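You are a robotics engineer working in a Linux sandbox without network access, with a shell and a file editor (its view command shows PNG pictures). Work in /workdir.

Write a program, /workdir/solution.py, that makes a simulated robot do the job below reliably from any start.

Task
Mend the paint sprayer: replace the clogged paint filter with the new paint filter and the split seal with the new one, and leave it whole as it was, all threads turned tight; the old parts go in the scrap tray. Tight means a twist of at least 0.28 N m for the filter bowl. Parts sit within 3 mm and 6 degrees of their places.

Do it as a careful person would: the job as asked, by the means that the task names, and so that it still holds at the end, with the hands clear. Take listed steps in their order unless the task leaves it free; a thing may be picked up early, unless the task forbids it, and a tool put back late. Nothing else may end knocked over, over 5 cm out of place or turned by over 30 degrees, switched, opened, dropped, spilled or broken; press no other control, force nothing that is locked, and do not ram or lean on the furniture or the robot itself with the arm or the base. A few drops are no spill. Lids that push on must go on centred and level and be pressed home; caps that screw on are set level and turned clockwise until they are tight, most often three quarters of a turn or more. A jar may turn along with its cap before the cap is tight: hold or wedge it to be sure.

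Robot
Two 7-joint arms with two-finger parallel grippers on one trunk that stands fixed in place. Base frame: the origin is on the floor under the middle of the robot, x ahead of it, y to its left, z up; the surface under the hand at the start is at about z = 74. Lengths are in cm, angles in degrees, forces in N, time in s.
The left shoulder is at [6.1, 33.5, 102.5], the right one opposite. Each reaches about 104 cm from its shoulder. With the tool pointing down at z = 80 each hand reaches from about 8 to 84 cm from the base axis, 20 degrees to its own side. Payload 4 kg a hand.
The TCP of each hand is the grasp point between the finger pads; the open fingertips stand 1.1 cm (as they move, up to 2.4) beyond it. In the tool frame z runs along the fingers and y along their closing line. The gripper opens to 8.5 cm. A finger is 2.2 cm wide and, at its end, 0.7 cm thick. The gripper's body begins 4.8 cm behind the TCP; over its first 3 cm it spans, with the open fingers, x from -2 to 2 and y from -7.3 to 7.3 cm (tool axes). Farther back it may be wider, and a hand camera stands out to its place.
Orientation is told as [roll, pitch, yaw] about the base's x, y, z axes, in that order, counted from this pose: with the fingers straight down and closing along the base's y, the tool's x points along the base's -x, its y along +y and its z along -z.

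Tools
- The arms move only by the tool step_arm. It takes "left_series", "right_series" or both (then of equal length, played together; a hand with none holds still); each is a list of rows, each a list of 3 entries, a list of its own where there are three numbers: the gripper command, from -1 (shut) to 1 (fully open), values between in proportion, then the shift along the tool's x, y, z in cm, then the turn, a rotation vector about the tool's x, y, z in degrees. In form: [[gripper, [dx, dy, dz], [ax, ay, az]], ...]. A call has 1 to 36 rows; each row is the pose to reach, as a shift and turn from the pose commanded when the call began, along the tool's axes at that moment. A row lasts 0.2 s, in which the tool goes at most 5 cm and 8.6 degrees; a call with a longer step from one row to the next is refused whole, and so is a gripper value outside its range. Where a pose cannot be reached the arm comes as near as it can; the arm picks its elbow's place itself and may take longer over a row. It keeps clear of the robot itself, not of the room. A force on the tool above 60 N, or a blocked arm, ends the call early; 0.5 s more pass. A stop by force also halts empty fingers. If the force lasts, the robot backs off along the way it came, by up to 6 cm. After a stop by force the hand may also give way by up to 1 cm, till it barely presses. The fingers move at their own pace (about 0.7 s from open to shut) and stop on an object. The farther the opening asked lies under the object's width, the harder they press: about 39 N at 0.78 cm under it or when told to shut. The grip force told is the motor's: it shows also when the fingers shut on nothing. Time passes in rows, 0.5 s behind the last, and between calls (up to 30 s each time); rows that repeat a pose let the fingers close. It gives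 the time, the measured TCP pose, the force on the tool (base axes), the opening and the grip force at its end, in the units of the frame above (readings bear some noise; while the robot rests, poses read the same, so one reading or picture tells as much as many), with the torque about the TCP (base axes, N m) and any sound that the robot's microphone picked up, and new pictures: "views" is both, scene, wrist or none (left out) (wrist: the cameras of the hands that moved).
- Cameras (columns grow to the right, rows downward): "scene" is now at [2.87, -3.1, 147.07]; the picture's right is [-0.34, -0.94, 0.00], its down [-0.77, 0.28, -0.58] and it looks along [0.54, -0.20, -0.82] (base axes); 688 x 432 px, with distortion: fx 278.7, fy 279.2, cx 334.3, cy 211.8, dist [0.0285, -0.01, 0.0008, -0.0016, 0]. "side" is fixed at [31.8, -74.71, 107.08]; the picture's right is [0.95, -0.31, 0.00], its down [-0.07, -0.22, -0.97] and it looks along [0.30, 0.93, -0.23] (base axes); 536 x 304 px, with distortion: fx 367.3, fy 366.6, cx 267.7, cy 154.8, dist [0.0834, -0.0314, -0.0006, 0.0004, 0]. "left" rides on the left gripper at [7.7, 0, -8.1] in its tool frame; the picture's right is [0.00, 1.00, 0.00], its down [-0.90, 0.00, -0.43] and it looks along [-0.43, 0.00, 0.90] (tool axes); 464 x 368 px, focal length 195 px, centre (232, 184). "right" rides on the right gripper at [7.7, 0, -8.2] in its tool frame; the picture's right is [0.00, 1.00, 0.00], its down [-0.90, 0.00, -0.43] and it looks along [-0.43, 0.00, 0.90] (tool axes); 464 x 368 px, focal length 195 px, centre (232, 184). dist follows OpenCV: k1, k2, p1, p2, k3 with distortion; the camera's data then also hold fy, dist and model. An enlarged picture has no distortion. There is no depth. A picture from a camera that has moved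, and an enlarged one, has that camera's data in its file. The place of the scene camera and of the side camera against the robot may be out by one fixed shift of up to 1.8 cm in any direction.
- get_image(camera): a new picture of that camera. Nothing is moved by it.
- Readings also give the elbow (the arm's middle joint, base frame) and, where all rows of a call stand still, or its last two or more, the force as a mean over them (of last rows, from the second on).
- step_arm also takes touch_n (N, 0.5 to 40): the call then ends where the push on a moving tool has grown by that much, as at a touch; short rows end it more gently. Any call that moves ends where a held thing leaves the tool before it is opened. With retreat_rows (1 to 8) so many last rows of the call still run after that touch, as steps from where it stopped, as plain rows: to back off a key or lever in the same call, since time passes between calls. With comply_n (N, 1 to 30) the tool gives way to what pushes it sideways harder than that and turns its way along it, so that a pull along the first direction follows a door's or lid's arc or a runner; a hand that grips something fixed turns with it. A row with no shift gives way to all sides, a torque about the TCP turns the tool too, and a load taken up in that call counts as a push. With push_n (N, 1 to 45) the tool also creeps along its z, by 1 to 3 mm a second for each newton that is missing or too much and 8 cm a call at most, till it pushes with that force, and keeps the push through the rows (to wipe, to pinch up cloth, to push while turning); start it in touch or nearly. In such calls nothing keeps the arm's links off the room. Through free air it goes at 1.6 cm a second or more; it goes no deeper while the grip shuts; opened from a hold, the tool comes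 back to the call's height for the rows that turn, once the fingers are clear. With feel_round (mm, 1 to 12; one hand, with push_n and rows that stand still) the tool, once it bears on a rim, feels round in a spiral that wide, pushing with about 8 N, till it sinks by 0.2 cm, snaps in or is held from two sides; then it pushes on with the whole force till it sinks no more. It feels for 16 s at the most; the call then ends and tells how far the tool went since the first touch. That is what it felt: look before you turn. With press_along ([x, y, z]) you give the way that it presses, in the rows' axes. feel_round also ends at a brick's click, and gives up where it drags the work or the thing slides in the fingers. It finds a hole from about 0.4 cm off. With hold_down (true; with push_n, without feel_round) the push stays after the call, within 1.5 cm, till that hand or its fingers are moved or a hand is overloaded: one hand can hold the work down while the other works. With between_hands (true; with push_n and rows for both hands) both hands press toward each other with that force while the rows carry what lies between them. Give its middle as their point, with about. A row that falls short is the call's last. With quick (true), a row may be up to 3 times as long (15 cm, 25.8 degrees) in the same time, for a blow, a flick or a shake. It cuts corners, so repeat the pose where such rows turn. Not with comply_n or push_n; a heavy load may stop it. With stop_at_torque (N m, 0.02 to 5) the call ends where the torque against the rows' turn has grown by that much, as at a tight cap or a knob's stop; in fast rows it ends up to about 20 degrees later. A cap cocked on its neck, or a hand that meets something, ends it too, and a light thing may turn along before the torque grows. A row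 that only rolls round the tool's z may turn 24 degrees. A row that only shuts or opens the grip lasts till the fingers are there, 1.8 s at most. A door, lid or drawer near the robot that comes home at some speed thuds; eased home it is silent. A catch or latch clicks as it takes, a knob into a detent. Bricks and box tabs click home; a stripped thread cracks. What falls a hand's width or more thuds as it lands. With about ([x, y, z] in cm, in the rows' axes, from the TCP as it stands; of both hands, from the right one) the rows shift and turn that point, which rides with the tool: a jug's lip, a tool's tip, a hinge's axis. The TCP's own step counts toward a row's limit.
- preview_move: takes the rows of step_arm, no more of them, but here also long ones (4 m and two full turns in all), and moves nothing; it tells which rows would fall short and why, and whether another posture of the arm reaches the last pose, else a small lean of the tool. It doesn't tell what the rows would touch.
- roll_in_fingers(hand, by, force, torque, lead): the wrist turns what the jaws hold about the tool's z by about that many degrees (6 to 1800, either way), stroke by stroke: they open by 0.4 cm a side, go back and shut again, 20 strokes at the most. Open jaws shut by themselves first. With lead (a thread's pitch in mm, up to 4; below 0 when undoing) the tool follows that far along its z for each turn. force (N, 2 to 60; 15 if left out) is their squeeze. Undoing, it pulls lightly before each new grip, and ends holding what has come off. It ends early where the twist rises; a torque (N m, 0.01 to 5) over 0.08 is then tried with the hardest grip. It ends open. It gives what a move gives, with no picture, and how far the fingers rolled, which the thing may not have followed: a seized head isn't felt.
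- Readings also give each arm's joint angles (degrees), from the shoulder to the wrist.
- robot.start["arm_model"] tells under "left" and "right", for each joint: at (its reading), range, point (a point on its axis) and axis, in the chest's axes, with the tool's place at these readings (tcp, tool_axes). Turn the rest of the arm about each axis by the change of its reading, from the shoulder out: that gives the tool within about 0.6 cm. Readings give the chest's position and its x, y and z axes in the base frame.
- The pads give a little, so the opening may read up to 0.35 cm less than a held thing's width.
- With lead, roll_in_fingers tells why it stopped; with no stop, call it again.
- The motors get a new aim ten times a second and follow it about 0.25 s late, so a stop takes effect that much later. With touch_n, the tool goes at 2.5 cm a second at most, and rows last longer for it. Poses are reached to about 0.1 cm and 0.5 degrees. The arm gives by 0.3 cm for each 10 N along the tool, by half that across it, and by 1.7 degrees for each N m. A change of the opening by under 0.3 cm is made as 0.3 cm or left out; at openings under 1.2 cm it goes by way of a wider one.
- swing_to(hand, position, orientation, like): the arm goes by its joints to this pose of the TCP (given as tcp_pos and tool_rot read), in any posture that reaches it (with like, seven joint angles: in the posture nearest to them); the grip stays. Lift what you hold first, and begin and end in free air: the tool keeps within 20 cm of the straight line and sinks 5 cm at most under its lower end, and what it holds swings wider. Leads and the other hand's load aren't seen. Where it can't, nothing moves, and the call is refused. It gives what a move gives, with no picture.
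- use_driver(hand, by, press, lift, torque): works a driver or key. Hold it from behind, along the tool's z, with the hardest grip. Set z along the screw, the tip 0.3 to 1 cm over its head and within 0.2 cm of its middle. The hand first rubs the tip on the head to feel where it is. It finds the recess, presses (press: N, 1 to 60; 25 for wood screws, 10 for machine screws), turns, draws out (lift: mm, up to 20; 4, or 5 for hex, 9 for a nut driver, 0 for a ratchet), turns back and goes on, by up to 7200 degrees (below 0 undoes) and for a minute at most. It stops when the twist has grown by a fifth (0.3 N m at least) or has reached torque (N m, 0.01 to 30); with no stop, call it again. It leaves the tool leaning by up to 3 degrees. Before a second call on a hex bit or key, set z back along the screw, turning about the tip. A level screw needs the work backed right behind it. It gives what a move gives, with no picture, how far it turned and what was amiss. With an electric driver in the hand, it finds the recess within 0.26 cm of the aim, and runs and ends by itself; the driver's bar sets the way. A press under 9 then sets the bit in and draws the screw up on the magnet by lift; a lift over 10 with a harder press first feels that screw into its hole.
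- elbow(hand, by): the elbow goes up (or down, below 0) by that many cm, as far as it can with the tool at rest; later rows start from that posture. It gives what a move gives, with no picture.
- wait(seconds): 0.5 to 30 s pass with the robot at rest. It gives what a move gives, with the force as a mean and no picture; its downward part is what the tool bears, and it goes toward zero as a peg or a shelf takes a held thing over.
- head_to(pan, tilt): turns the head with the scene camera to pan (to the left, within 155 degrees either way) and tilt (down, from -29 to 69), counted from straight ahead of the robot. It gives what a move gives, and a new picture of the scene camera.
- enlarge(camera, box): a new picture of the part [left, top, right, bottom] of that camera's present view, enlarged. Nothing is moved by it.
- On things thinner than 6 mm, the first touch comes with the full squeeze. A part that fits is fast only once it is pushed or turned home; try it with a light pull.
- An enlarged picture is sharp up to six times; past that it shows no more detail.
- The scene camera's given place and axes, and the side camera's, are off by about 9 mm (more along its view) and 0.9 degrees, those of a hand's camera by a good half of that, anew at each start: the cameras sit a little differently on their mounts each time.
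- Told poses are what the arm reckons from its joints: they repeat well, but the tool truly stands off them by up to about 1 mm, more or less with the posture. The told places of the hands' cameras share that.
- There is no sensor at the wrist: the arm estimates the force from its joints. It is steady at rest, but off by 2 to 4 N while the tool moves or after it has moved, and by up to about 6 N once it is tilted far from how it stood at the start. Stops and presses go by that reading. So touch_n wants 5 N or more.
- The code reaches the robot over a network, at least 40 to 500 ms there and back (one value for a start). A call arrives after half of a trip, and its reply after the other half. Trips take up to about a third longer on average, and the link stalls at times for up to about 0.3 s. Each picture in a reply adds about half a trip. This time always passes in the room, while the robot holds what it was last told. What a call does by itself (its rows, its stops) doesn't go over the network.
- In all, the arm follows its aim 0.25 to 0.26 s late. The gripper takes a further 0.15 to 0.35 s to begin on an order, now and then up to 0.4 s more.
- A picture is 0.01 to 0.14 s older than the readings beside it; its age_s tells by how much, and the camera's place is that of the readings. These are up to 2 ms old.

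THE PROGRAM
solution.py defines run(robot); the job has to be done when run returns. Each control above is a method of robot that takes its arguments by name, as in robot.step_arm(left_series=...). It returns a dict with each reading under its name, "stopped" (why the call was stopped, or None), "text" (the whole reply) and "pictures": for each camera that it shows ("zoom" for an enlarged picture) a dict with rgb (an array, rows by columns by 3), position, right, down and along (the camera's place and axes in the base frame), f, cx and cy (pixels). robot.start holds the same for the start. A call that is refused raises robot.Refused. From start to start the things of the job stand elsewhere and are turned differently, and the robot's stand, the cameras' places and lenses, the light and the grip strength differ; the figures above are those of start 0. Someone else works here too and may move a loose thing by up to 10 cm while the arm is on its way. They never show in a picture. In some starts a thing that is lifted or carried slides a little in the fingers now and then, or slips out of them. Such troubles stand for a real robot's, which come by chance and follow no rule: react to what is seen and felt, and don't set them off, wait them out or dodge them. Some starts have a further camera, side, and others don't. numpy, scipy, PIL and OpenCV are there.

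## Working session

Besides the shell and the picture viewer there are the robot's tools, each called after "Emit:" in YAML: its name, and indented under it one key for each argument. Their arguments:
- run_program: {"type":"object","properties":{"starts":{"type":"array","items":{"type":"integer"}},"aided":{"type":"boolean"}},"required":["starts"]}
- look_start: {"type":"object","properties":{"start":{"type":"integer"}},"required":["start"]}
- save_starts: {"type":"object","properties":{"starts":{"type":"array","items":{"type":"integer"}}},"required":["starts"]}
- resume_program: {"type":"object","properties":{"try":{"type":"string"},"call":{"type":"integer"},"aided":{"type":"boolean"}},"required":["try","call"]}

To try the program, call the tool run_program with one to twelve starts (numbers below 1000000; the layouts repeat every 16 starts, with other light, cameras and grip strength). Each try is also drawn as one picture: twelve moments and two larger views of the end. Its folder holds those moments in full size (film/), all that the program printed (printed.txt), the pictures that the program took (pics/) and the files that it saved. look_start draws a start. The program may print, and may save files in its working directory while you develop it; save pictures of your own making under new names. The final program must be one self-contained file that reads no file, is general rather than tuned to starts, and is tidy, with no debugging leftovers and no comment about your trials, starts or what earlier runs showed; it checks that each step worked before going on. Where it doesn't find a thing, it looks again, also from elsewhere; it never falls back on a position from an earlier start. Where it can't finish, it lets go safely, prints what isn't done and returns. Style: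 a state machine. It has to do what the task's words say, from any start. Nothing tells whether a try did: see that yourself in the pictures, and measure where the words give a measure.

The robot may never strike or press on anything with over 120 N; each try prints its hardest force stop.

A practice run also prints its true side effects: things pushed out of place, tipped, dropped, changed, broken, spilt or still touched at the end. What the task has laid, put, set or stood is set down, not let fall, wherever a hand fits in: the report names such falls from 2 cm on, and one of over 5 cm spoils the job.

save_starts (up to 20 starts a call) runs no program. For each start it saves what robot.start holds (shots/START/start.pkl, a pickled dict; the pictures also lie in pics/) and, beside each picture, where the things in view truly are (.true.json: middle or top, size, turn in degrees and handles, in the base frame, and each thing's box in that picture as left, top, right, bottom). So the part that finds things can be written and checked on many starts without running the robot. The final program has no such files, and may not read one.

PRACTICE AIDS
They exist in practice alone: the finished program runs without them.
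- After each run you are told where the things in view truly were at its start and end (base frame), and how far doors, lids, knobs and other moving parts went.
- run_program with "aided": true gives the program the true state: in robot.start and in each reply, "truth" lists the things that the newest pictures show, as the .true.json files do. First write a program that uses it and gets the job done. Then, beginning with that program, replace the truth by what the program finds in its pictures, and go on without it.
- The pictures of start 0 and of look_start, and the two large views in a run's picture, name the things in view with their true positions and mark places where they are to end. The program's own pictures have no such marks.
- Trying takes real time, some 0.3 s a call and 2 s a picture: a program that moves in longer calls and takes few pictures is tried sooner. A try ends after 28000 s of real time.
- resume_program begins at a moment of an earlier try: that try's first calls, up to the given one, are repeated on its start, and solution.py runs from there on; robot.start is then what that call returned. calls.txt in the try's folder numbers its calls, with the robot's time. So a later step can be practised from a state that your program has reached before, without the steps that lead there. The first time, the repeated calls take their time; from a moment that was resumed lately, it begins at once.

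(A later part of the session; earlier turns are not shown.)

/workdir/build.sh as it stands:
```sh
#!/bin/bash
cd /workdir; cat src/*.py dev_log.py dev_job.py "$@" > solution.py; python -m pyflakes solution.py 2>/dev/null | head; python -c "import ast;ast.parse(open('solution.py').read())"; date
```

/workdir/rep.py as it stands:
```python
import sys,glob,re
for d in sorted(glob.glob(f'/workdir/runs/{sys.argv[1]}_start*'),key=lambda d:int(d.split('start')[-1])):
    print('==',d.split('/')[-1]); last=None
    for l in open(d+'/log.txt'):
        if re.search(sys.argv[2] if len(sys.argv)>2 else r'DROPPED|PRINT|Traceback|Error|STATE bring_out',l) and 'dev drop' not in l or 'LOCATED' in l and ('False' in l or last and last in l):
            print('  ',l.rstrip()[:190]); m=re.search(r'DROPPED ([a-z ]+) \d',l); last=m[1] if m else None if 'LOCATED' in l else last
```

Emit:
run_program:
  starts: [807,823,839,900,901,902,904,905,906,907,908,909]
  aided: true

```text
start 807: the program ran to its end; ended at 670 s after 218 calls; force stops 0; side effects: none; picture: runs/076_start807/film.png
truly, at the start (base frame, cm): new seal middle [66.5, 12.5, 76.6], turned 180.0 degrees; new paint filter middle [56.6, 32.3, 78.4], turned -32.0 degrees; filter bowl middle [59.0, 25.0, 84.6], turned -90.0 degrees; scrap tray top [53.7, 9.0, 74.4], turned -122.0 degrees; scrap tray middle [53.7, 9.0, 75.5], turned -122.0 degrees; tub of joint compound middle [52.0, -37.0, 93.5], turned -76.0 degrees
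truly, at the end (base frame, cm): new seal middle [59.0, 25.0, 81.0], turned -180.0 degrees; new paint filter middle [59.0, 24.9, 84.4], turned -62.0 degrees; filter bowl middle [59.0, 25.0, 84.6], turned -144.0 degrees; clogged paint filter middle [54.5, 6.4, 75.6], turned -31.0 degrees; split seal middle [51.2, 10.3, 74.6], turned 0.0 degrees; scrap tray top [53.7, 9.0, 74.4], turned -122.0 degrees; tub of joint compound middle [52.0, -37.0, 93.5], turned -76.0 degrees; cup of water middle [51.0, -57.0, 93.5], turned -86.0 degrees; compound mixer paddle middle [75.7, -42.0, 126.9], turned to -0.0 degrees (shut 0.0, open 360.0); countertop sample middle [55.0, 59.5, 74.9], turned 3.0 degrees
truly, parts that move: compound mixer paddle turns from 0 (shut) to 360 (open) degrees: -0 at the start, -0 to -0 on the way, -0 at the end; brown mailer right inner wall turns from 90 (shut) to 0 (open) degrees: 0 at the start, 0 to 0 on the way, 0 at the end; brown mailer right wall top turns from 90 (shut) to 0 (open) degrees: 0 at the start, 0 to 0 on the way, 0 at the end
The sprayer is mended.

start 823: the program ran to its end; ended at 653 s after 211 calls; force stops 0; side effects: none; picture: runs/076_start823/film.png
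truly, at the start (base frame, cm): new seal middle [66.5, 12.5, 76.6], turned 180.0 degrees; new paint filter middle [56.6, 32.3, 78.4], turned -32.0 degrees; filter bowl middle [59.0, 25.0, 84.6], turned -90.0 degrees; scrap tray top [53.7, 9.0, 74.4], turned -122.0 degrees; scrap tray middle [53.7, 9.0, 75.5], turned -122.0 degrees; tub of joint compound middle [52.0, -37.0, 93.5], turned -76.0 degrees; countertop sample middle [55.0, 59.5, 74.9], turned 3.0 degrees
truly, at the end (base frame, cm): new seal middle [59.0, 25.0, 81.0], turned 164.0 degrees; new paint filter middle [59.0, 25.0, 84.4], turned -62.0 degrees; filter bowl middle [59.0, 25.0, 84.6], turned -169.0 degrees; clogged paint filter middle [54.0, 6.6, 75.6], turned -33.0 degrees; split seal middle [51.1, 10.5, 74.6], turned 0.0 degrees; scrap tray top [53.7, 9.0, 74.4], turned -122.0 degrees; tub of joint compound middle [52.0, -37.0, 93.5], turned -76.0 degrees; cup of water middle [51.0, -57.0, 93.5], turned -86.0 degrees; countertop sample middle [55.0, 59.5, 74.9], turned 3.0 degrees
truly, parts that move: brown mailer right inner wall turns from 90 (shut) to 0 (open) degrees: 0 at the start, 0 to 0 on the way, 0 at the end; brown mailer right wall top turns from 90 (shut) to 0 (open) degrees: 0 at the start, 0 to 0 on the way, 0 at the end
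The sprayer is mended.

start 839: the program ran to its end; ended at 730 s after 219 calls; force stops 0; side effects: none; picture: runs/076_start839/film.png
truly, at the start (base frame, cm): new seal middle [66.5, 12.5, 76.6], turned 180.0 degrees; new paint filter middle [56.6, 32.3, 78.4], turned -32.0 degrees; filter bowl middle [59.0, 25.0, 84.6], turned -90.0 degrees; scrap tray top [53.7, 9.0, 74.4], turned -122.0 degrees; countertop sample middle [55.0, 59.5, 74.9], turned 3.0 degrees; scrap tray middle [53.7, 9.0, 75.5], turned -122.0 degrees; tub of joint compound middle [52.0, -37.0, 93.5], turned -76.0 degrees
truly, at the end (base frame, cm): new seal middle [59.0, 25.0, 81.0], turned -164.0 degrees; new paint filter middle [59.1, 25.0, 84.4], turned -62.0 degrees; filter bowl middle [59.0, 25.0, 84.6], turned -159.0 degrees; clogged paint filter middle [53.8, 6.8, 75.6], turned -32.0 degrees; split seal middle [51.1, 10.6, 74.6], turned 0.0 degrees; scrap tray top [53.7, 9.0, 74.4], turned -122.0 degrees; tub of joint compound middle [52.0, -37.0, 93.5], turned -76.0 degrees; cup of water middle [51.0, -57.0, 93.5], turned -86.0 degrees; compound mixer paddle middle [75.7, -42.0, 126.9], turned to -0.0 degrees (shut 0.0, open 360.0); countertop sample middle [55.0, 59.5, 74.9], turned 3.0 degrees
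truly, parts that move: compound mixer paddle turns from 0 (shut) to 360 (open) degrees: -0 at the start, -0 to -0 on the way, -0 at the end; brown mailer right inner wall turns from 90 (shut) to 0 (open) degrees: 0 at the start, 0 to 0 on the way, 0 at the end; brown mailer right wall top turns from 90 (shut) to 0 (open) degrees: 0 at the start, 0 to 0 on the way, 0 at the end
The sprayer is mended.

start 900: the program ran to its end; ended at 705 s after 220 calls; force stops 0; side effects: none; picture: runs/076_start900/film.png
truly, at the start (base frame, cm): new seal middle [66.5, -7.5, 76.6], turned 180.0 degrees; new paint filter middle [72.0, 1.2, 75.2], turned 1.0 degrees; filter bowl middle [59.0, 5.0, 84.6], turned -90.0 degrees; scrap tray top [52.1, -17.2, 74.4], turned -82.0 degrees; scrap tray middle [52.1, -17.2, 75.5], turned -82.0 degrees; countertop sample middle [55.0, 39.5, 74.9], turned 3.0 degrees
truly, at the end (base frame, cm): new seal middle [59.0, 5.0, 81.0], turned -164.0 degrees; new paint filter middle [59.0, 4.9, 84.4], turned 154.0 degrees; filter bowl middle [59.0, 5.0, 84.6], turned -123.0 degrees; clogged paint filter middle [53.6, -18.5, 75.6], turned -173.0 degrees; split seal middle [49.1, -17.5, 74.6], turned 150.0 degrees; scrap tray top [52.1, -17.2, 74.4], turned -82.0 degrees; tub of joint compound middle [52.0, -57.0, 93.5], turned -76.0 degrees; cup of water middle [51.0, -77.0, 93.5], turned -86.0 degrees; countertop sample middle [55.0, 39.5, 74.9], turned 3.0 degrees; brown mailer right front ear middle [49.8, 57.7, 74.1], turned to -0.0 degrees (shut 90.0, open 0.0); compound mixer paddle middle [75.7, -62.0, 126.9], turned to -0.0 degrees (shut 0.0, open 360.0); brown mailer right inner wall middle [59.0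, 49.8, 74.1], turned to 0.0 degrees (shut 90.0, open 0.0); brown mailer right wall top middle [59.0, 53.3, 74.1], turned to 0.0 degrees (shut 90.0, open 0.0); brown mailer right outer wall middle [59.0, 56.9, 74.1], turned to 0.0 degrees (shut 90.0, open 0.0); brown mailer front wall middle [49.7, 70.0, 74.1], turned to 0.0 degrees (shut 90.0, open 0.0)
truly, parts that move: compound mixer paddle turns from 0 (shut) to 360 (open) degrees: -0 at the start, -0 to -0 on the way, -0 at the end; brown mailer right front ear turns from 90 (shut) to 0 (open) degrees: -0 at the start, -0 to -0 on the way, -0 at the end; brown mailer right inner wall turns from 90 (shut) to 0 (open) degrees: 0 at the start, 0 to 0 on the way, 0 at the end; brown mailer right wall top turns from 90 (shut) to 0 (open) degrees: 0 at the start, 0 to 0 on the way, 0 at the end; brown mailer right outer wall turns from 90 (shut) to 0 (open) degrees: 0 at the start, 0 to 0 on the way, 0 at the end; brown mailer front wall turns from 90 (shut) to 0 (open) degrees: 0 at the start, 0 to 0 on the way, 0 at the end; brown mailer right back ear turns from 90 (shut) to 0 (open) degrees: 0 at the start, 0 to 0 on the way, 0 at the end; brown mailer right lid wing turns from 90 (shut) to 0 (open) degrees: 0 at the start, 0 to 0 on the way, 0 at the end
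The sprayer is mended.

start 901: the program ran to its end; ended at 673 s after 219 calls; force stops 0; side effects: none; picture: runs/076_start901/film.png
truly, at the start (base frame, cm): new seal middle [66.5, -12.5, 76.6], turned 180.0 degrees; new paint filter middle [51.5, 1.6, 77.6], turned -99.0 degrees; filter bowl middle [59.0, 0.0, 84.6], turned -90.0 degrees; scrap tray top [53.1, -11.7, 74.4], turned -98.0 degrees; scrap tray middle [53.1, -11.7, 75.5], turned -98.0 degrees; countertop sample middle [55.0, 34.5, 74.9], turned 3.0 degrees
truly, at the end (base frame, cm): new seal middle [59.0, 0.0, 81.0], turned 176.0 degrees; new paint filter middle [59.0, 0.0, 84.4], turned -114.0 degrees; filter bowl middle [59.0, 0.0, 84.6], turned -88.0 degrees; clogged paint filter middle [54.2, -13.6, 75.6], turned -98.0 degrees; split seal middle [53.4, -8.8, 74.6], turned -120.0 degrees; scrap tray top [53.2, -11.7, 74.4], turned -98.0 degrees; tub of joint compound middle [52.0, -62.0, 93.5], turned -76.0 degrees; brown mailer right front ear middle [49.8, 52.7, 74.1], turned to -0.0 degrees (shut 90.0, open 0.0); countertop sample middle [55.0, 34.5, 74.9], turned 3.0 degrees; brown mailer right inner wall middle [59.0, 44.8, 74.1], turned to 0.0 degrees (shut 90.0, open 0.0); brown mailer right wall top middle [59.0, 48.3, 74.1], turned to 0.0 degrees (shut 90.0, open 0.0); brown mailer right outer wall middle [59.0, 51.9, 74.1], turned to 0.0 degrees (shut 90.0, open 0.0); cup of water middle [51.0, -82.0, 93.5], turned -86.0 degrees; compound mixer paddle middle [75.7, -67.0, 126.9], turned to -0.0 degrees (shut 0.0, open 360.0); brown mailer front wall middle [49.7, 65.0, 74.1], turned to 0.0 degrees (shut 90.0, open 0.0); brown mailer middle [59.0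, 65.0, 74.1], turned -90.0 degrees
truly, parts that move: compound mixer paddle turns from 0 (shut) to 360 (open) degrees: -0 at the start, -0 to -0 on the way, -0 at the end; brown mailer right front ear turns from 90 (shut) to 0 (open) degrees: -0 at the start, -0 to -0 on the way, -0 at the end; brown mailer right inner wall turns from 90 (shut) to 0 (open) degrees: 0 at the start, 0 to 0 on the way, 0 at the end; brown mailer right wall top turns from 90 (shut) to 0 (open) degrees: 0 at the start, 0 to 0 on the way, 0 at the end; brown mailer right outer wall turns from 90 (shut) to 0 (open) degrees: 0 at the start, 0 to 0 on the way, 0 at the end; brown mailer front wall turns from 90 (shut) to 0 (open) degrees: 0 at the start, 0 to 0 on the way, 0 at the end; brown mailer right back ear turns from 90 (shut) to 0 (open) degrees: 0 at the start, 0 to 0 on the way, 0 at the end
The sprayer is mended.

start 902: the program ran to its end; ended at 707 s after 221 calls; force stops 0; side effects: none; picture: runs/076_start902/film.png
truly, at the start (base frame, cm): new seal middle [66.5, -7.5, 76.6], turned 180.0 degrees; new paint filter middle [80.3, -13.0, 77.6], turned -85.0 degrees; filter bowl middle [59.0, 5.0, 84.6], turned -90.0 degrees; scrap tray top [52.3, -10.0, 74.4], turned -84.0 degrees; scrap tray middle [52.3, -10.0, 75.5], turned -84.0 degrees
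truly, at the end (base frame, cm): new seal middle [58.9, 5.0, 81.0], turned -155.0 degrees; new paint filter middle [59.0, 5.0, 84.4], turned -70.0 degrees; filter bowl middle [59.0, 5.0, 84.6], turned -72.0 degrees; clogged paint filter middle [50.6, -11.7, 75.6], turned -175.0 degrees; split seal middle [55.2, -9.6, 74.6], turned 159.0 degrees; scrap tray top [52.3, -10.0, 74.4], turned -84.0 degrees; tub of joint compound middle [52.0, -57.0, 93.5], turned -76.0 degrees; cup of water middle [51.0, -77.0, 93.5], turned -86.0 degrees; countertop sample middle [55.0, 39.5, 74.9], turned 3.0 degrees; brown mailer right front ear middle [49.8, 57.7, 74.1], turned to -0.0 degrees (shut 90.0, open 0.0); compound mixer paddle middle [75.7, -62.0, 126.9], turned to -0.0 degrees (shut 0.0, open 360.0); brown mailer right inner wall middle [59.0, 49.8, 74.1], turned to 0.0 degrees (shut 90.0, open 0.0); brown mailer right wall top middle [59.0, 53.3, 74.1], turned to 0.0 degrees (shut 90.0, open 0.0); brown mailer right outer wall middle [59.0, 56.9, 74.1], turned to 0.0 degrees (shut 90.0, open 0.0); brown mailer front wall middle [49.7, 70.0, 74.1], turned to 0.0 degrees (shut 90.0, open 0.0)
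truly, parts that move: compound mixer paddle turns from 0 (shut) to 360 (open) degrees: -0 at the start, -0 to -0 on the way, -0 at the end; brown mailer right front ear turns from 90 (shut) to 0 (open) degrees: -0 at the start, -0 to -0 on the way, -0 at the end; brown mailer right inner wall turns from 90 (shut) to 0 (open) degrees: 0 at the start, 0 to 0 on the way, 0 at the end; brown mailer right wall top turns from 90 (shut) to 0 (open) degrees: 0 at the start, 0 to 0 on the way, 0 at the end; brown mailer right outer wall turns from 90 (shut) to 0 (open) degrees: 0 at the start, 0 to 0 on the way, 0 at the end; brown mailer front wall turns from 90 (shut) to 0 (open) degrees: 0 at the start, 0 to 0 on the way, 0 at the end; brown mailer right back ear turns from 90 (shut) to 0 (open) degrees: 0 at the start, 0 to 0 on the way, 0 at the end
The sprayer is mended.

start 904: the program ran to its end; ended at 693 s after 219 calls; force stops 0; side effects: none; picture: runs/076_start904/film.png
truly, at the start (base frame, cm): new seal middle [66.5, -7.5, 76.6], turned 180.0 degrees; new paint filter middle [75.9, -10.2, 78.8], turned -151.0 degrees; filter bowl middle [59.0, 5.0, 84.6], turned -90.0 degrees; scrap tray top [53.9, -11.3, 74.4], turned -109.0 degrees; scrap tray middle [53.9, -11.3, 75.5], turned -109.0 degrees; tub of joint compound middle [52.0, -57.0, 93.5], turned -76.0 degrees
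truly, at the end (base frame, cm): new seal middle [59.0, 5.0, 81.0], turned 162.0 degrees; new paint filter middle [59.0, 5.0, 84.4], turned -136.0 degrees; filter bowl middle [59.0, 5.0, 84.6], turned -99.0 degrees; clogged paint filter middle [51.7, -12.4, 75.6], turned -19.0 degrees; split seal middle [56.7, -12.5, 74.6], turned -30.0 degrees; scrap tray top [53.9, -11.3, 74.4], turned -109.0 degrees; tub of joint compound middle [52.0, -57.0, 93.5], turned -76.0 degrees; cup of water middle [51.0, -77.0, 93.5], turned -86.0 degrees; countertop sample middle [55.0, 39.5, 74.9], turned 3.0 degrees; brown mailer right front ear middle [49.8, 57.7, 74.1], turned to -0.0 degrees (shut 90.0, open 0.0); compound mixer paddle middle [75.7, -62.0, 126.9], turned to -0.0 degrees (shut 0.0, open 360.0); brown mailer right inner wall middle [59.0, 49.8, 74.1], turned to 0.0 degrees (shut 90.0, open 0.0); brown mailer right wall top middle [59.0, 53.3, 74.1], turned to 0.0 degrees (shut 90.0, open 0.0); brown mailer right outer wall middle [59.0, 56.9, 74.1], turned to 0.0 degrees (shut 90.0, open 0.0); brown mailer front wall middle [49.7, 70.0, 74.1], turned to 0.0 degrees (shut 90.0, open 0.0)
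truly, parts that move: compound mixer paddle turns from 0 (shut) to 360 (open) degrees: -0 at the start, -0 to -0 on the way, -0 at the end; brown mailer right front ear turns from 90 (shut) to 0 (open) degrees: -0 at the start, -0 to -0 on the way, -0 at the end; brown mailer right inner wall turns from 90 (shut) to 0 (open) degrees: 0 at the start, 0 to 0 on the way, 0 at the end; brown mailer right wall top turns from 90 (shut) to 0 (open) degrees: 0 at the start, 0 to 0 on the way, 0 at the end; brown mailer right outer wall turns from 90 (shut) to 0 (open) degrees: 0 at the start, 0 to 0 on the way, 0 at the end; brown mailer front wall turns from 90 (shut) to 0 (open) degrees: 0 at the start, 0 to 0 on the way, 0 at the end; brown mailer right back ear turns from 90 (shut) to 0 (open) degrees: 0 at the start, 0 to 0 on the way, 0 at the end; brown mailer right lid wing turns from 90 (shut) to 0 (open) degrees: 0 at the start, 0 to 0 on the way, 0 at the end
The sprayer is mended.

start 905: the program ran to its end; ended at 687 s after 215 calls; force stops 0; side effects: none; picture: runs/076_start905/film.png
truly, at the start (base frame, cm): new seal middle [66.5, -7.5, 76.6], turned 180.0 degrees; new paint filter middle [77.9, -10.7, 77.6], turned 134.0 degrees; filter bowl middle [59.0, 5.0, 84.6], turned -90.0 degrees; scrap tray top [50.5, -16.2, 74.4], turned -90.0 degrees; scrap tray middle [50.5, -16.2, 75.5], turned -90.0 degrees
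truly, at the end (base frame, cm): new seal middle [58.9, 5.0, 81.0], turned -180.0 degrees; new paint filter middle [59.0, 5.0, 84.4], turned 149.0 degrees; filter bowl middle [59.0, 5.0, 84.6], turned -130.0 degrees; clogged paint filter middle [51.7, -17.7, 75.6], turned 0.0 degrees; split seal middle [47.6, -16.1, 74.6], turned -91.0 degrees; scrap tray top [50.5, -16.2, 74.4], turned -90.0 degrees; tub of joint compound middle [52.0, -57.0, 93.5], turned -76.0 degrees; cup of water middle [51.0, -77.0, 93.5], turned -86.0 degrees; countertop sample middle [55.0, 39.5, 74.9], turned 3.0 degrees; brown mailer right front ear middle [49.8, 57.7, 74.1], turned to -0.0 degrees (shut 90.0, open 0.0); compound mixer paddle middle [75.7, -62.0, 126.9], turned to -0.0 degrees (shut 0.0, open 360.0); brown mailer right inner wall middle [59.0, 49.8, 74.1], turned to 0.0 degrees (shut 90.0, open 0.0); brown mailer right wall top middle [59.0, 53.3, 74.1], turned to 0.0 degrees (shut 90.0, open 0.0); brown mailer right outer wall middle [59.0, 56.9, 74.1], turned to 0.0 degrees (shut 90.0, open 0.0); brown mailer front wall middle [49.7, 70.0, 74.1], turned to 0.0 degrees (shut 90.0, open 0.0)
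truly, parts that move: compound mixer paddle turns from 0 (shut) to 360 (open) degrees: -0 at the start, -0 to -0 on the way, -0 at the end; brown mailer right front ear turns from 90 (shut) to 0 (open) degrees: -0 at the start, -0 to -0 on the way, -0 at the end; brown mailer right inner wall turns from 90 (shut) to 0 (open) degrees: 0 at the start, 0 to 0 on the way, 0 at the end; brown mailer right wall top turns from 90 (shut) to 0 (open) degrees: 0 at the start, 0 to 0 on the way, 0 at the end; brown mailer right outer wall turns from 90 (shut) to 0 (open) degrees: 0 at the start, 0 to 0 on the way, 0 at the end; brown mailer front wall turns from 90 (shut) to 0 (open) degrees: 0 at the start, 0 to 0 on the way, 0 at the end
The sprayer is mended.

start 906: the program ran to its end; ended at 726 s after 234 calls; force stops 0; side effects: none; picture: runs/076_start906/film.png
truly, at the start (base frame, cm): new seal middle [66.5, -7.5, 76.6], turned 180.0 degrees; new paint filter middle [75.4, 2.0, 77.6], turned 89.0 degrees; filter bowl middle [59.0, 5.0, 84.6], turned -90.0 degrees; scrap tray top [51.6, -17.0, 74.4], turned -93.0 degrees; scrap tray middle [51.6, -17.0, 75.5], turned -93.0 degrees; tub of joint compound middle [52.0, -57.0, 93.5], turned -76.0 degrees
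truly, at the end (base frame, cm): new seal middle [59.0, 5.0, 81.0], turned -164.0 degrees; new paint filter middle [59.0, 5.0, 84.4], turned 89.0 degrees; filter bowl middle [59.0, 5.0, 84.6], turned -55.0 degrees; clogged paint filter middle [53.0, -18.8, 75.6], turned -3.0 degrees; split seal middle [48.5, -16.9, 74.6], turned -90.0 degrees; scrap tray top [51.6, -17.0, 74.4], turned -93.0 degrees; tub of joint compound middle [52.0, -57.0, 93.5], turned -76.0 degrees; cup of water middle [51.0, -77.0, 93.5], turned -86.0 degrees; countertop sample middle [55.0, 39.5, 74.9], turned 3.0 degrees; brown mailer right front ear middle [49.8, 57.7, 74.1], turned to -0.0 degrees (shut 90.0, open 0.0); compound mixer paddle middle [75.7, -62.0, 126.9], turned to -0.0 degrees (shut 0.0, open 360.0); brown mailer right inner wall middle [59.0, 49.8, 74.1], turned to 0.0 degrees (shut 90.0, open 0.0); brown mailer right wall top middle [59.0, 53.3, 74.1], turned to 0.0 degrees (shut 90.0, open 0.0); brown mailer right outer wall middle [59.0, 56.9, 74.1], turned to 0.0 degrees (shut 90.0, open 0.0); brown mailer front wall middle [49.7, 70.0, 74.1], turned to 0.0 degrees (shut 90.0, open 0.0)
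truly, parts that move: compound mixer paddle turns from 0 (shut) to 360 (open) degrees: -0 at the start, -0 to -0 on the way, -0 at the end; brown mailer right front ear turns from 90 (shut) to 0 (open) degrees: -0 at the start, -0 to -0 on the way, -0 at the end; brown mailer right inner wall turns from 90 (shut) to 0 (open) degrees: 0 at the start, 0 to 0 on the way, 0 at the end; brown mailer right wall top turns from 90 (shut) to 0 (open) degrees: 0 at the start, 0 to 0 on the way, 0 at the end; brown mailer right outer wall turns from 90 (shut) to 0 (open) degrees: 0 at the start, 0 to 0 on the way, 0 at the end; brown mailer front wall turns from 90 (shut) to 0 (open) degrees: 0 at the start, 0 to 0 on the way, 0 at the end
The sprayer is mended.

start 907: the program ran to its end; ended at 699 s after 223 calls; force stops 0; side effects: none; picture: runs/076_start907/film.png
truly, at the start (base frame, cm): new seal middle [66.5, -2.5, 76.6], turned 180.0 degrees; new paint filter middle [70.9, 2.5, 77.6], turned -135.0 degrees; filter bowl middle [59.0, 10.0, 84.6], turned -90.0 degrees; scrap tray top [54.3, -2.3, 74.4], turned -112.0 degrees; countertop sample middle [55.0, 44.5, 74.9], turned 3.0 degrees; tub of joint compound middle [52.0, -52.0, 93.5], turned -76.0 degrees; door sample middle [70.0, 44.5, 74.9], turned -4.0 degrees; scrap tray middle [54.3, -2.3, 75.5], turned -112.0 degrees
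truly, at the end (base frame, cm): new seal middle [59.0, 9.9, 81.0], turned -165.0 degrees; new paint filter middle [59.0, 10.0, 84.4], turned -135.0 degrees; filter bowl middle [59.0, 10.0, 84.6], turned -180.0 degrees; clogged paint filter middle [56.2, -1.7, 75.6], turned -113.0 degrees; split seal middle [53.0, -5.0, 74.6], turned -60.0 degrees; scrap tray top [54.3, -2.3, 74.4], turned -112.0 degrees; tub of joint compound middle [52.0, -52.0, 93.5], turned -76.0 degrees; cup of water middle [51.0, -72.0, 93.5], turned -86.0 degrees; countertop sample middle [55.0, 44.5, 74.9], turned 3.0 degrees; compound mixer paddle middle [75.7, -57.0, 126.9], turned to -0.0 degrees (shut 0.0, open 360.0); brown mailer right front ear middle [49.8, 62.7, 74.1], turned to -0.0 degrees (shut 90.0, open 0.0); brown mailer right inner wall middle [59.0, 54.8, 74.1], turned to 0.0 degrees (shut 90.0, open 0.0); brown mailer right wall top middle [59.0, 58.3, 74.1], turned to 0.0 degrees (shut 90.0, open 0.0); brown mailer right outer wall middle [59.0, 61.9, 74.1], turned to 0.0 degrees (shut 90.0, open 0.0)
truly, parts that move: compound mixer paddle turns from 0 (shut) to 360 (open) degrees: -0 at the start, -0 to -0 on the way, -0 at the end; brown mailer right front ear turns from 90 (shut) to 0 (open) degrees: -0 at the start, -0 to -0 on the way, -0 at the end; brown mailer right inner wall turns from 90 (shut) to 0 (open) degrees: 0 at the start, 0 to 0 on the way, 0 at the end; brown mailer right wall top turns from 90 (shut) to 0 (open) degrees: 0 at the start, 0 to 0 on the way, 0 at the end; brown mailer right outer wall turns from 90 (shut) to 0 (open) degrees: 0 at the start, 0 to 0 on the way, 0 at the end
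The sprayer is mended.

start 908: the program ran to its end; ended at 693 s after 217 calls; force stops 0; side effects: none; picture: runs/076_start908/film.png
truly, at the start (base frame, cm): new seal middle [66.5, -12.5, 76.6], turned 180.0 degrees; new paint filter middle [66.0, 4.1, 77.6], turned -125.0 degrees; filter bowl middle [59.0, 0.0, 84.6], turned -90.0 degrees; scrap tray top [52.1, -20.4, 74.4], turned -78.0 degrees; scrap tray middle [52.1, -20.4, 75.5], turned -78.0 degrees; tub of joint compound middle [52.0, -62.0, 93.5], turned -76.0 degrees
truly, at the end (base frame, cm): new seal middle [59.1, 0.0, 81.0], turned -150.0 degrees; new paint filter middle [59.0, -0.1, 84.4], turned -125.0 degrees; filter bowl middle [59.0, 0.0, 84.6], turned -79.0 degrees; clogged paint filter middle [50.8, -22.5, 75.6], turned -168.0 degrees; split seal middle [55.1, -19.8, 74.6], turned -149.0 degrees; scrap tray top [52.1, -20.4, 74.4], turned -78.0 degrees; tub of joint compound middle [52.0, -62.0, 93.5], turned -76.0 degrees; brown mailer right front ear middle [49.8, 52.7, 74.1], turned to -0.0 degrees (shut 90.0, open 0.0); countertop sample middle [55.0, 34.5, 74.9], turned 3.0 degrees; brown mailer right inner wall middle [59.0, 44.8, 74.1], turned to 0.0 degrees (shut 90.0, open 0.0); brown mailer right wall top middle [59.0, 48.3, 74.1], turned to 0.0 degrees (shut 90.0, open 0.0); brown mailer right outer wall middle [59.0, 51.9, 74.1], turned to 0.0 degrees (shut 90.0, open 0.0); cup of water middle [51.0, -82.0, 93.5], turned -86.0 degrees; compound mixer paddle middle [75.7, -67.0, 126.9], turned to -0.0 degrees (shut 0.0, open 360.0); brown mailer front wall middle [49.7, 65.0, 74.1], turned to 0.0 degrees (shut 90.0, open 0.0); brown mailer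 middle [59.0, 65.0, 74.1], turned -90.0 degrees
truly, parts that move: compound mixer paddle turns from 0 (shut) to 360 (open) degrees: -0 at the start, -0 to -0 on the way, -0 at the end; brown mailer right front ear turns from 90 (shut) to 0 (open) degrees: -0 at the start, -0 to -0 on the way, -0 at the end; brown mailer right inner wall turns from 90 (shut) to 0 (open) degrees: 0 at the start, 0 to 0 on the way, 0 at the end; brown mailer right wall top turns from 90 (shut) to 0 (open) degrees: 0 at the start, 0 to 0 on the way, 0 at the end; brown mailer right outer wall turns from 90 (shut) to 0 (open) degrees: 0 at the start, 0 to 0 on the way, 0 at the end; brown mailer front wall turns from 90 (shut) to 0 (open) degrees: 0 at the start, 0 to 0 on the way, 0 at the end; brown mailer right back ear turns from 90 (shut) to 0 (open) degrees: 0 at the start, 0 to 0 on the way, 0 at the end; brown mailer right lid wing turns from 90 (shut) to 0 (open) degrees: 0 at the start, 0 to 0 on the way, 0 at the end
The sprayer is mended.

start 909: the program ran to its end; ended at 656 s after 222 calls; force stops 0; side effects: none; picture: runs/076_start909/film.png
truly, at the start (base frame, cm): new seal middle [71.5, -2.5, 76.6], turned 180.0 degrees; new paint filter middle [71.7, -11.1, 77.6], turned 119.0 degrees; filter bowl middle [64.0, 10.0, 84.6], turned -90.0 degrees; scrap tray top [58.0, -11.3, 74.4], turned -110.0 degrees; scrap tray middle [58.0, -11.3, 75.5], turned -110.0 degrees; tub of joint compound middle [57.0, -52.0, 93.5], turned -76.0 degrees
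truly, at the end (base frame, cm): new seal middle [64.0, 9.9, 81.0], turned 150.0 degrees; new paint filter middle [64.0, 10.0, 84.4], turned 134.0 degrees; filter bowl middle [64.0, 10.0, 84.6], turned -109.0 degrees; clogged paint filter middle [55.9, -12.7, 75.6], turned -20.0 degrees; split seal middle [60.9, -12.4, 74.6], turned -75.0 degrees; scrap tray top [58.0, -11.3, 74.4], turned -110.0 degrees; tub of joint compound middle [57.0, -52.0, 93.5], turned -76.0 degrees; cup of water middle [56.0, -72.0, 93.5], turned -86.0 degrees; countertop sample middle [60.0, 44.5, 74.9], turned 3.0 degrees; brown mailer right front ear middle [54.8, 62.7, 74.1], turned to -0.0 degrees (shut 90.0, open 0.0); compound mixer paddle middle [80.7, -57.0, 126.9], turned to -0.0 degrees (shut 0.0, open 360.0); brown mailer right inner wall middle [64.0, 54.8, 74.1], turned to 0.0 degrees (shut 90.0, open 0.0); brown mailer right wall top middle [64.0, 58.3, 74.1], turned to 0.0 degrees (shut 90.0, open 0.0)
truly, parts that move: brown mailer right front ear turns from 90 (shut) to 0 (open) degrees: -0 at the start, -0 to -0 on the way, -0 at the end; brown mailer right inner wall turns from 90 (shut) to 0 (open) degrees: 0 at the start, 0 to 0 on the way, 0 at the end; brown mailer right wall top turns from 90 (shut) to 0 (open) degrees: 0 at the start, 0 to 0 on the way, 0 at the end; compound mixer paddle turns from 0 (shut) to 360 (open) degrees: -0 at the start, -0 to -0 on the way, -0 at the end; brown mailer right outer wall turns from 90 (shut) to 0 (open) degrees: 0 at the start, 0 to 0 on the way, 0 at the end; brown mailer right back ear turns from 90 (shut) to 0 (open) degrees: 0 at the start, 0 to 0 on the way, 0 at the end; brown mailer right lid wing turns from 90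 (shut) to 0 (open) degrees: 0 at the start, 0 to 0 on the way, 0 at the end; brown mailer back wall turns from 90 (shut) to 0 (open) degrees: -0 at the start, -0 to -0 on the way, -0 at the end
The sprayer is mended.
```

```bash
cd /workdir && python rep.py 076 'PRINT|Traceback|out of reach|feeling|after feel_round|still fast' | grep -v mended; cat dev_drop.py
```

```text
== 076_start807
== 076_start823
== 076_start839
   [156  470.4  20.3] after feel_round 0.01 [-0.07 -0.07  0.01] [-0.8  0.5  0.5]
   [183  524.0  21.8] after feel_round 0.1 [ 0.07 -0.01  0.1 ] [0.  3.3 1.2]
== 076_start900
== 076_start901
== 076_start902
== 076_start904
== 076_start905
== 076_start906
   [194  496.6  22.7] after feel_round 0.15 [ 0.06 -0.02  0.15] [ 0.9 -2.1  1.4]
== 076_start907
== 076_start908
   [156  428.5  24.1] after feel_round -0.21 [-0.21  0.22 -0.21] [-1.4 -7.8  8.8]
   [182  466.1  25.2] after feel_round -0.13 [-0.08 -0.01 -0.13] [ 1.7 -0.6  0.4]
== 076_start909
   [183  445.9  20.5] after feel_round -0.08 [ 0.15 -0.   -0.08] [1.  0.1 1.5]

# ===== dev: lets go of parts on purpose
DROPS=[]   # (name, nth carry, fraction or None for random, lean)
STOP_AFTER_LOCATE=False
_seen=collections.Counter()
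_tv=Looker.travel
def travel(self,arm,goal):
    if arm.load is not None and np.linalg.norm(goal.p-arm.pose.p)>5:
        name=arm.load.name; _seen[name]+=1
        for n,k,frac,lean in DROPS:
            if (n,k)==(name,_seen[name]):
                rng=np.random.default_rng(int(abs(sum(DEV.robot.start['left_joint angles'])*10))+len(n))
                for other in self.arms:
                    if other is not arm: self.park(other)
                poses=self.planner.route(arm,goal)
                f=rng.uniform(0.15,0.95) if frac is None else frac
                k=max(int(f*len(poses)),1)
                if k>4: arm.go(poses[:k-4]); poses=poses[k-4:]; k=4
                poses=poses[:k+3]
                if lean:
                    arm.go(poses[:k]); w=turn(UP*rng.uniform(0,360))[0]*lean
                    arm.go(straight(arm.pose,Pose(arm.pose.p+UP*1.0,turn(w)@arm.pose.R))); poses=[arm.pose]*3; k=1
                s=arm.pose; wide=(width_of(arm.load)+0.6)/FULL_OPENING*2-1
                rows=[[arm.grip if i<k-2 else wide,s.to_local(p.p).tolist(),turn_of(s.R.T@p.R).tolist()] for i,p in enumerate(poses)]
                arm.read(arm.robot.step_arm(**{arm.side+'_series':rows+rows[-1:]*2},views='none'))
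                arm.follow([arm.pose],hold=3)
                log('DROPPED',name,round(f,2),arm.load.carried(poses[min(k-1,len(poses)-1)]).centre)
                raise Setback('dev drop')
    _tv(self,arm,goal)
Looker.travel=travel
_loc=Looker.locate
def locate(self,name):
    r=_loc(self,name); log('LOCATED',name,r,self.bench.parts[name].centre if r else '',self.bench.parts[name].axis if r else '','truth',_tr(name))
    if STOP_AFTER_LOCATE and _seen: raise SystemExit
    return r
Looker.locate=locate
```

```bash
cd /workdir && echo "DROPS=[('new filter',1,None,12)]" > x_nf.py && ./build.sh dev_drop.py x_nf.py
```

```text
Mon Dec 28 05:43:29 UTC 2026
```

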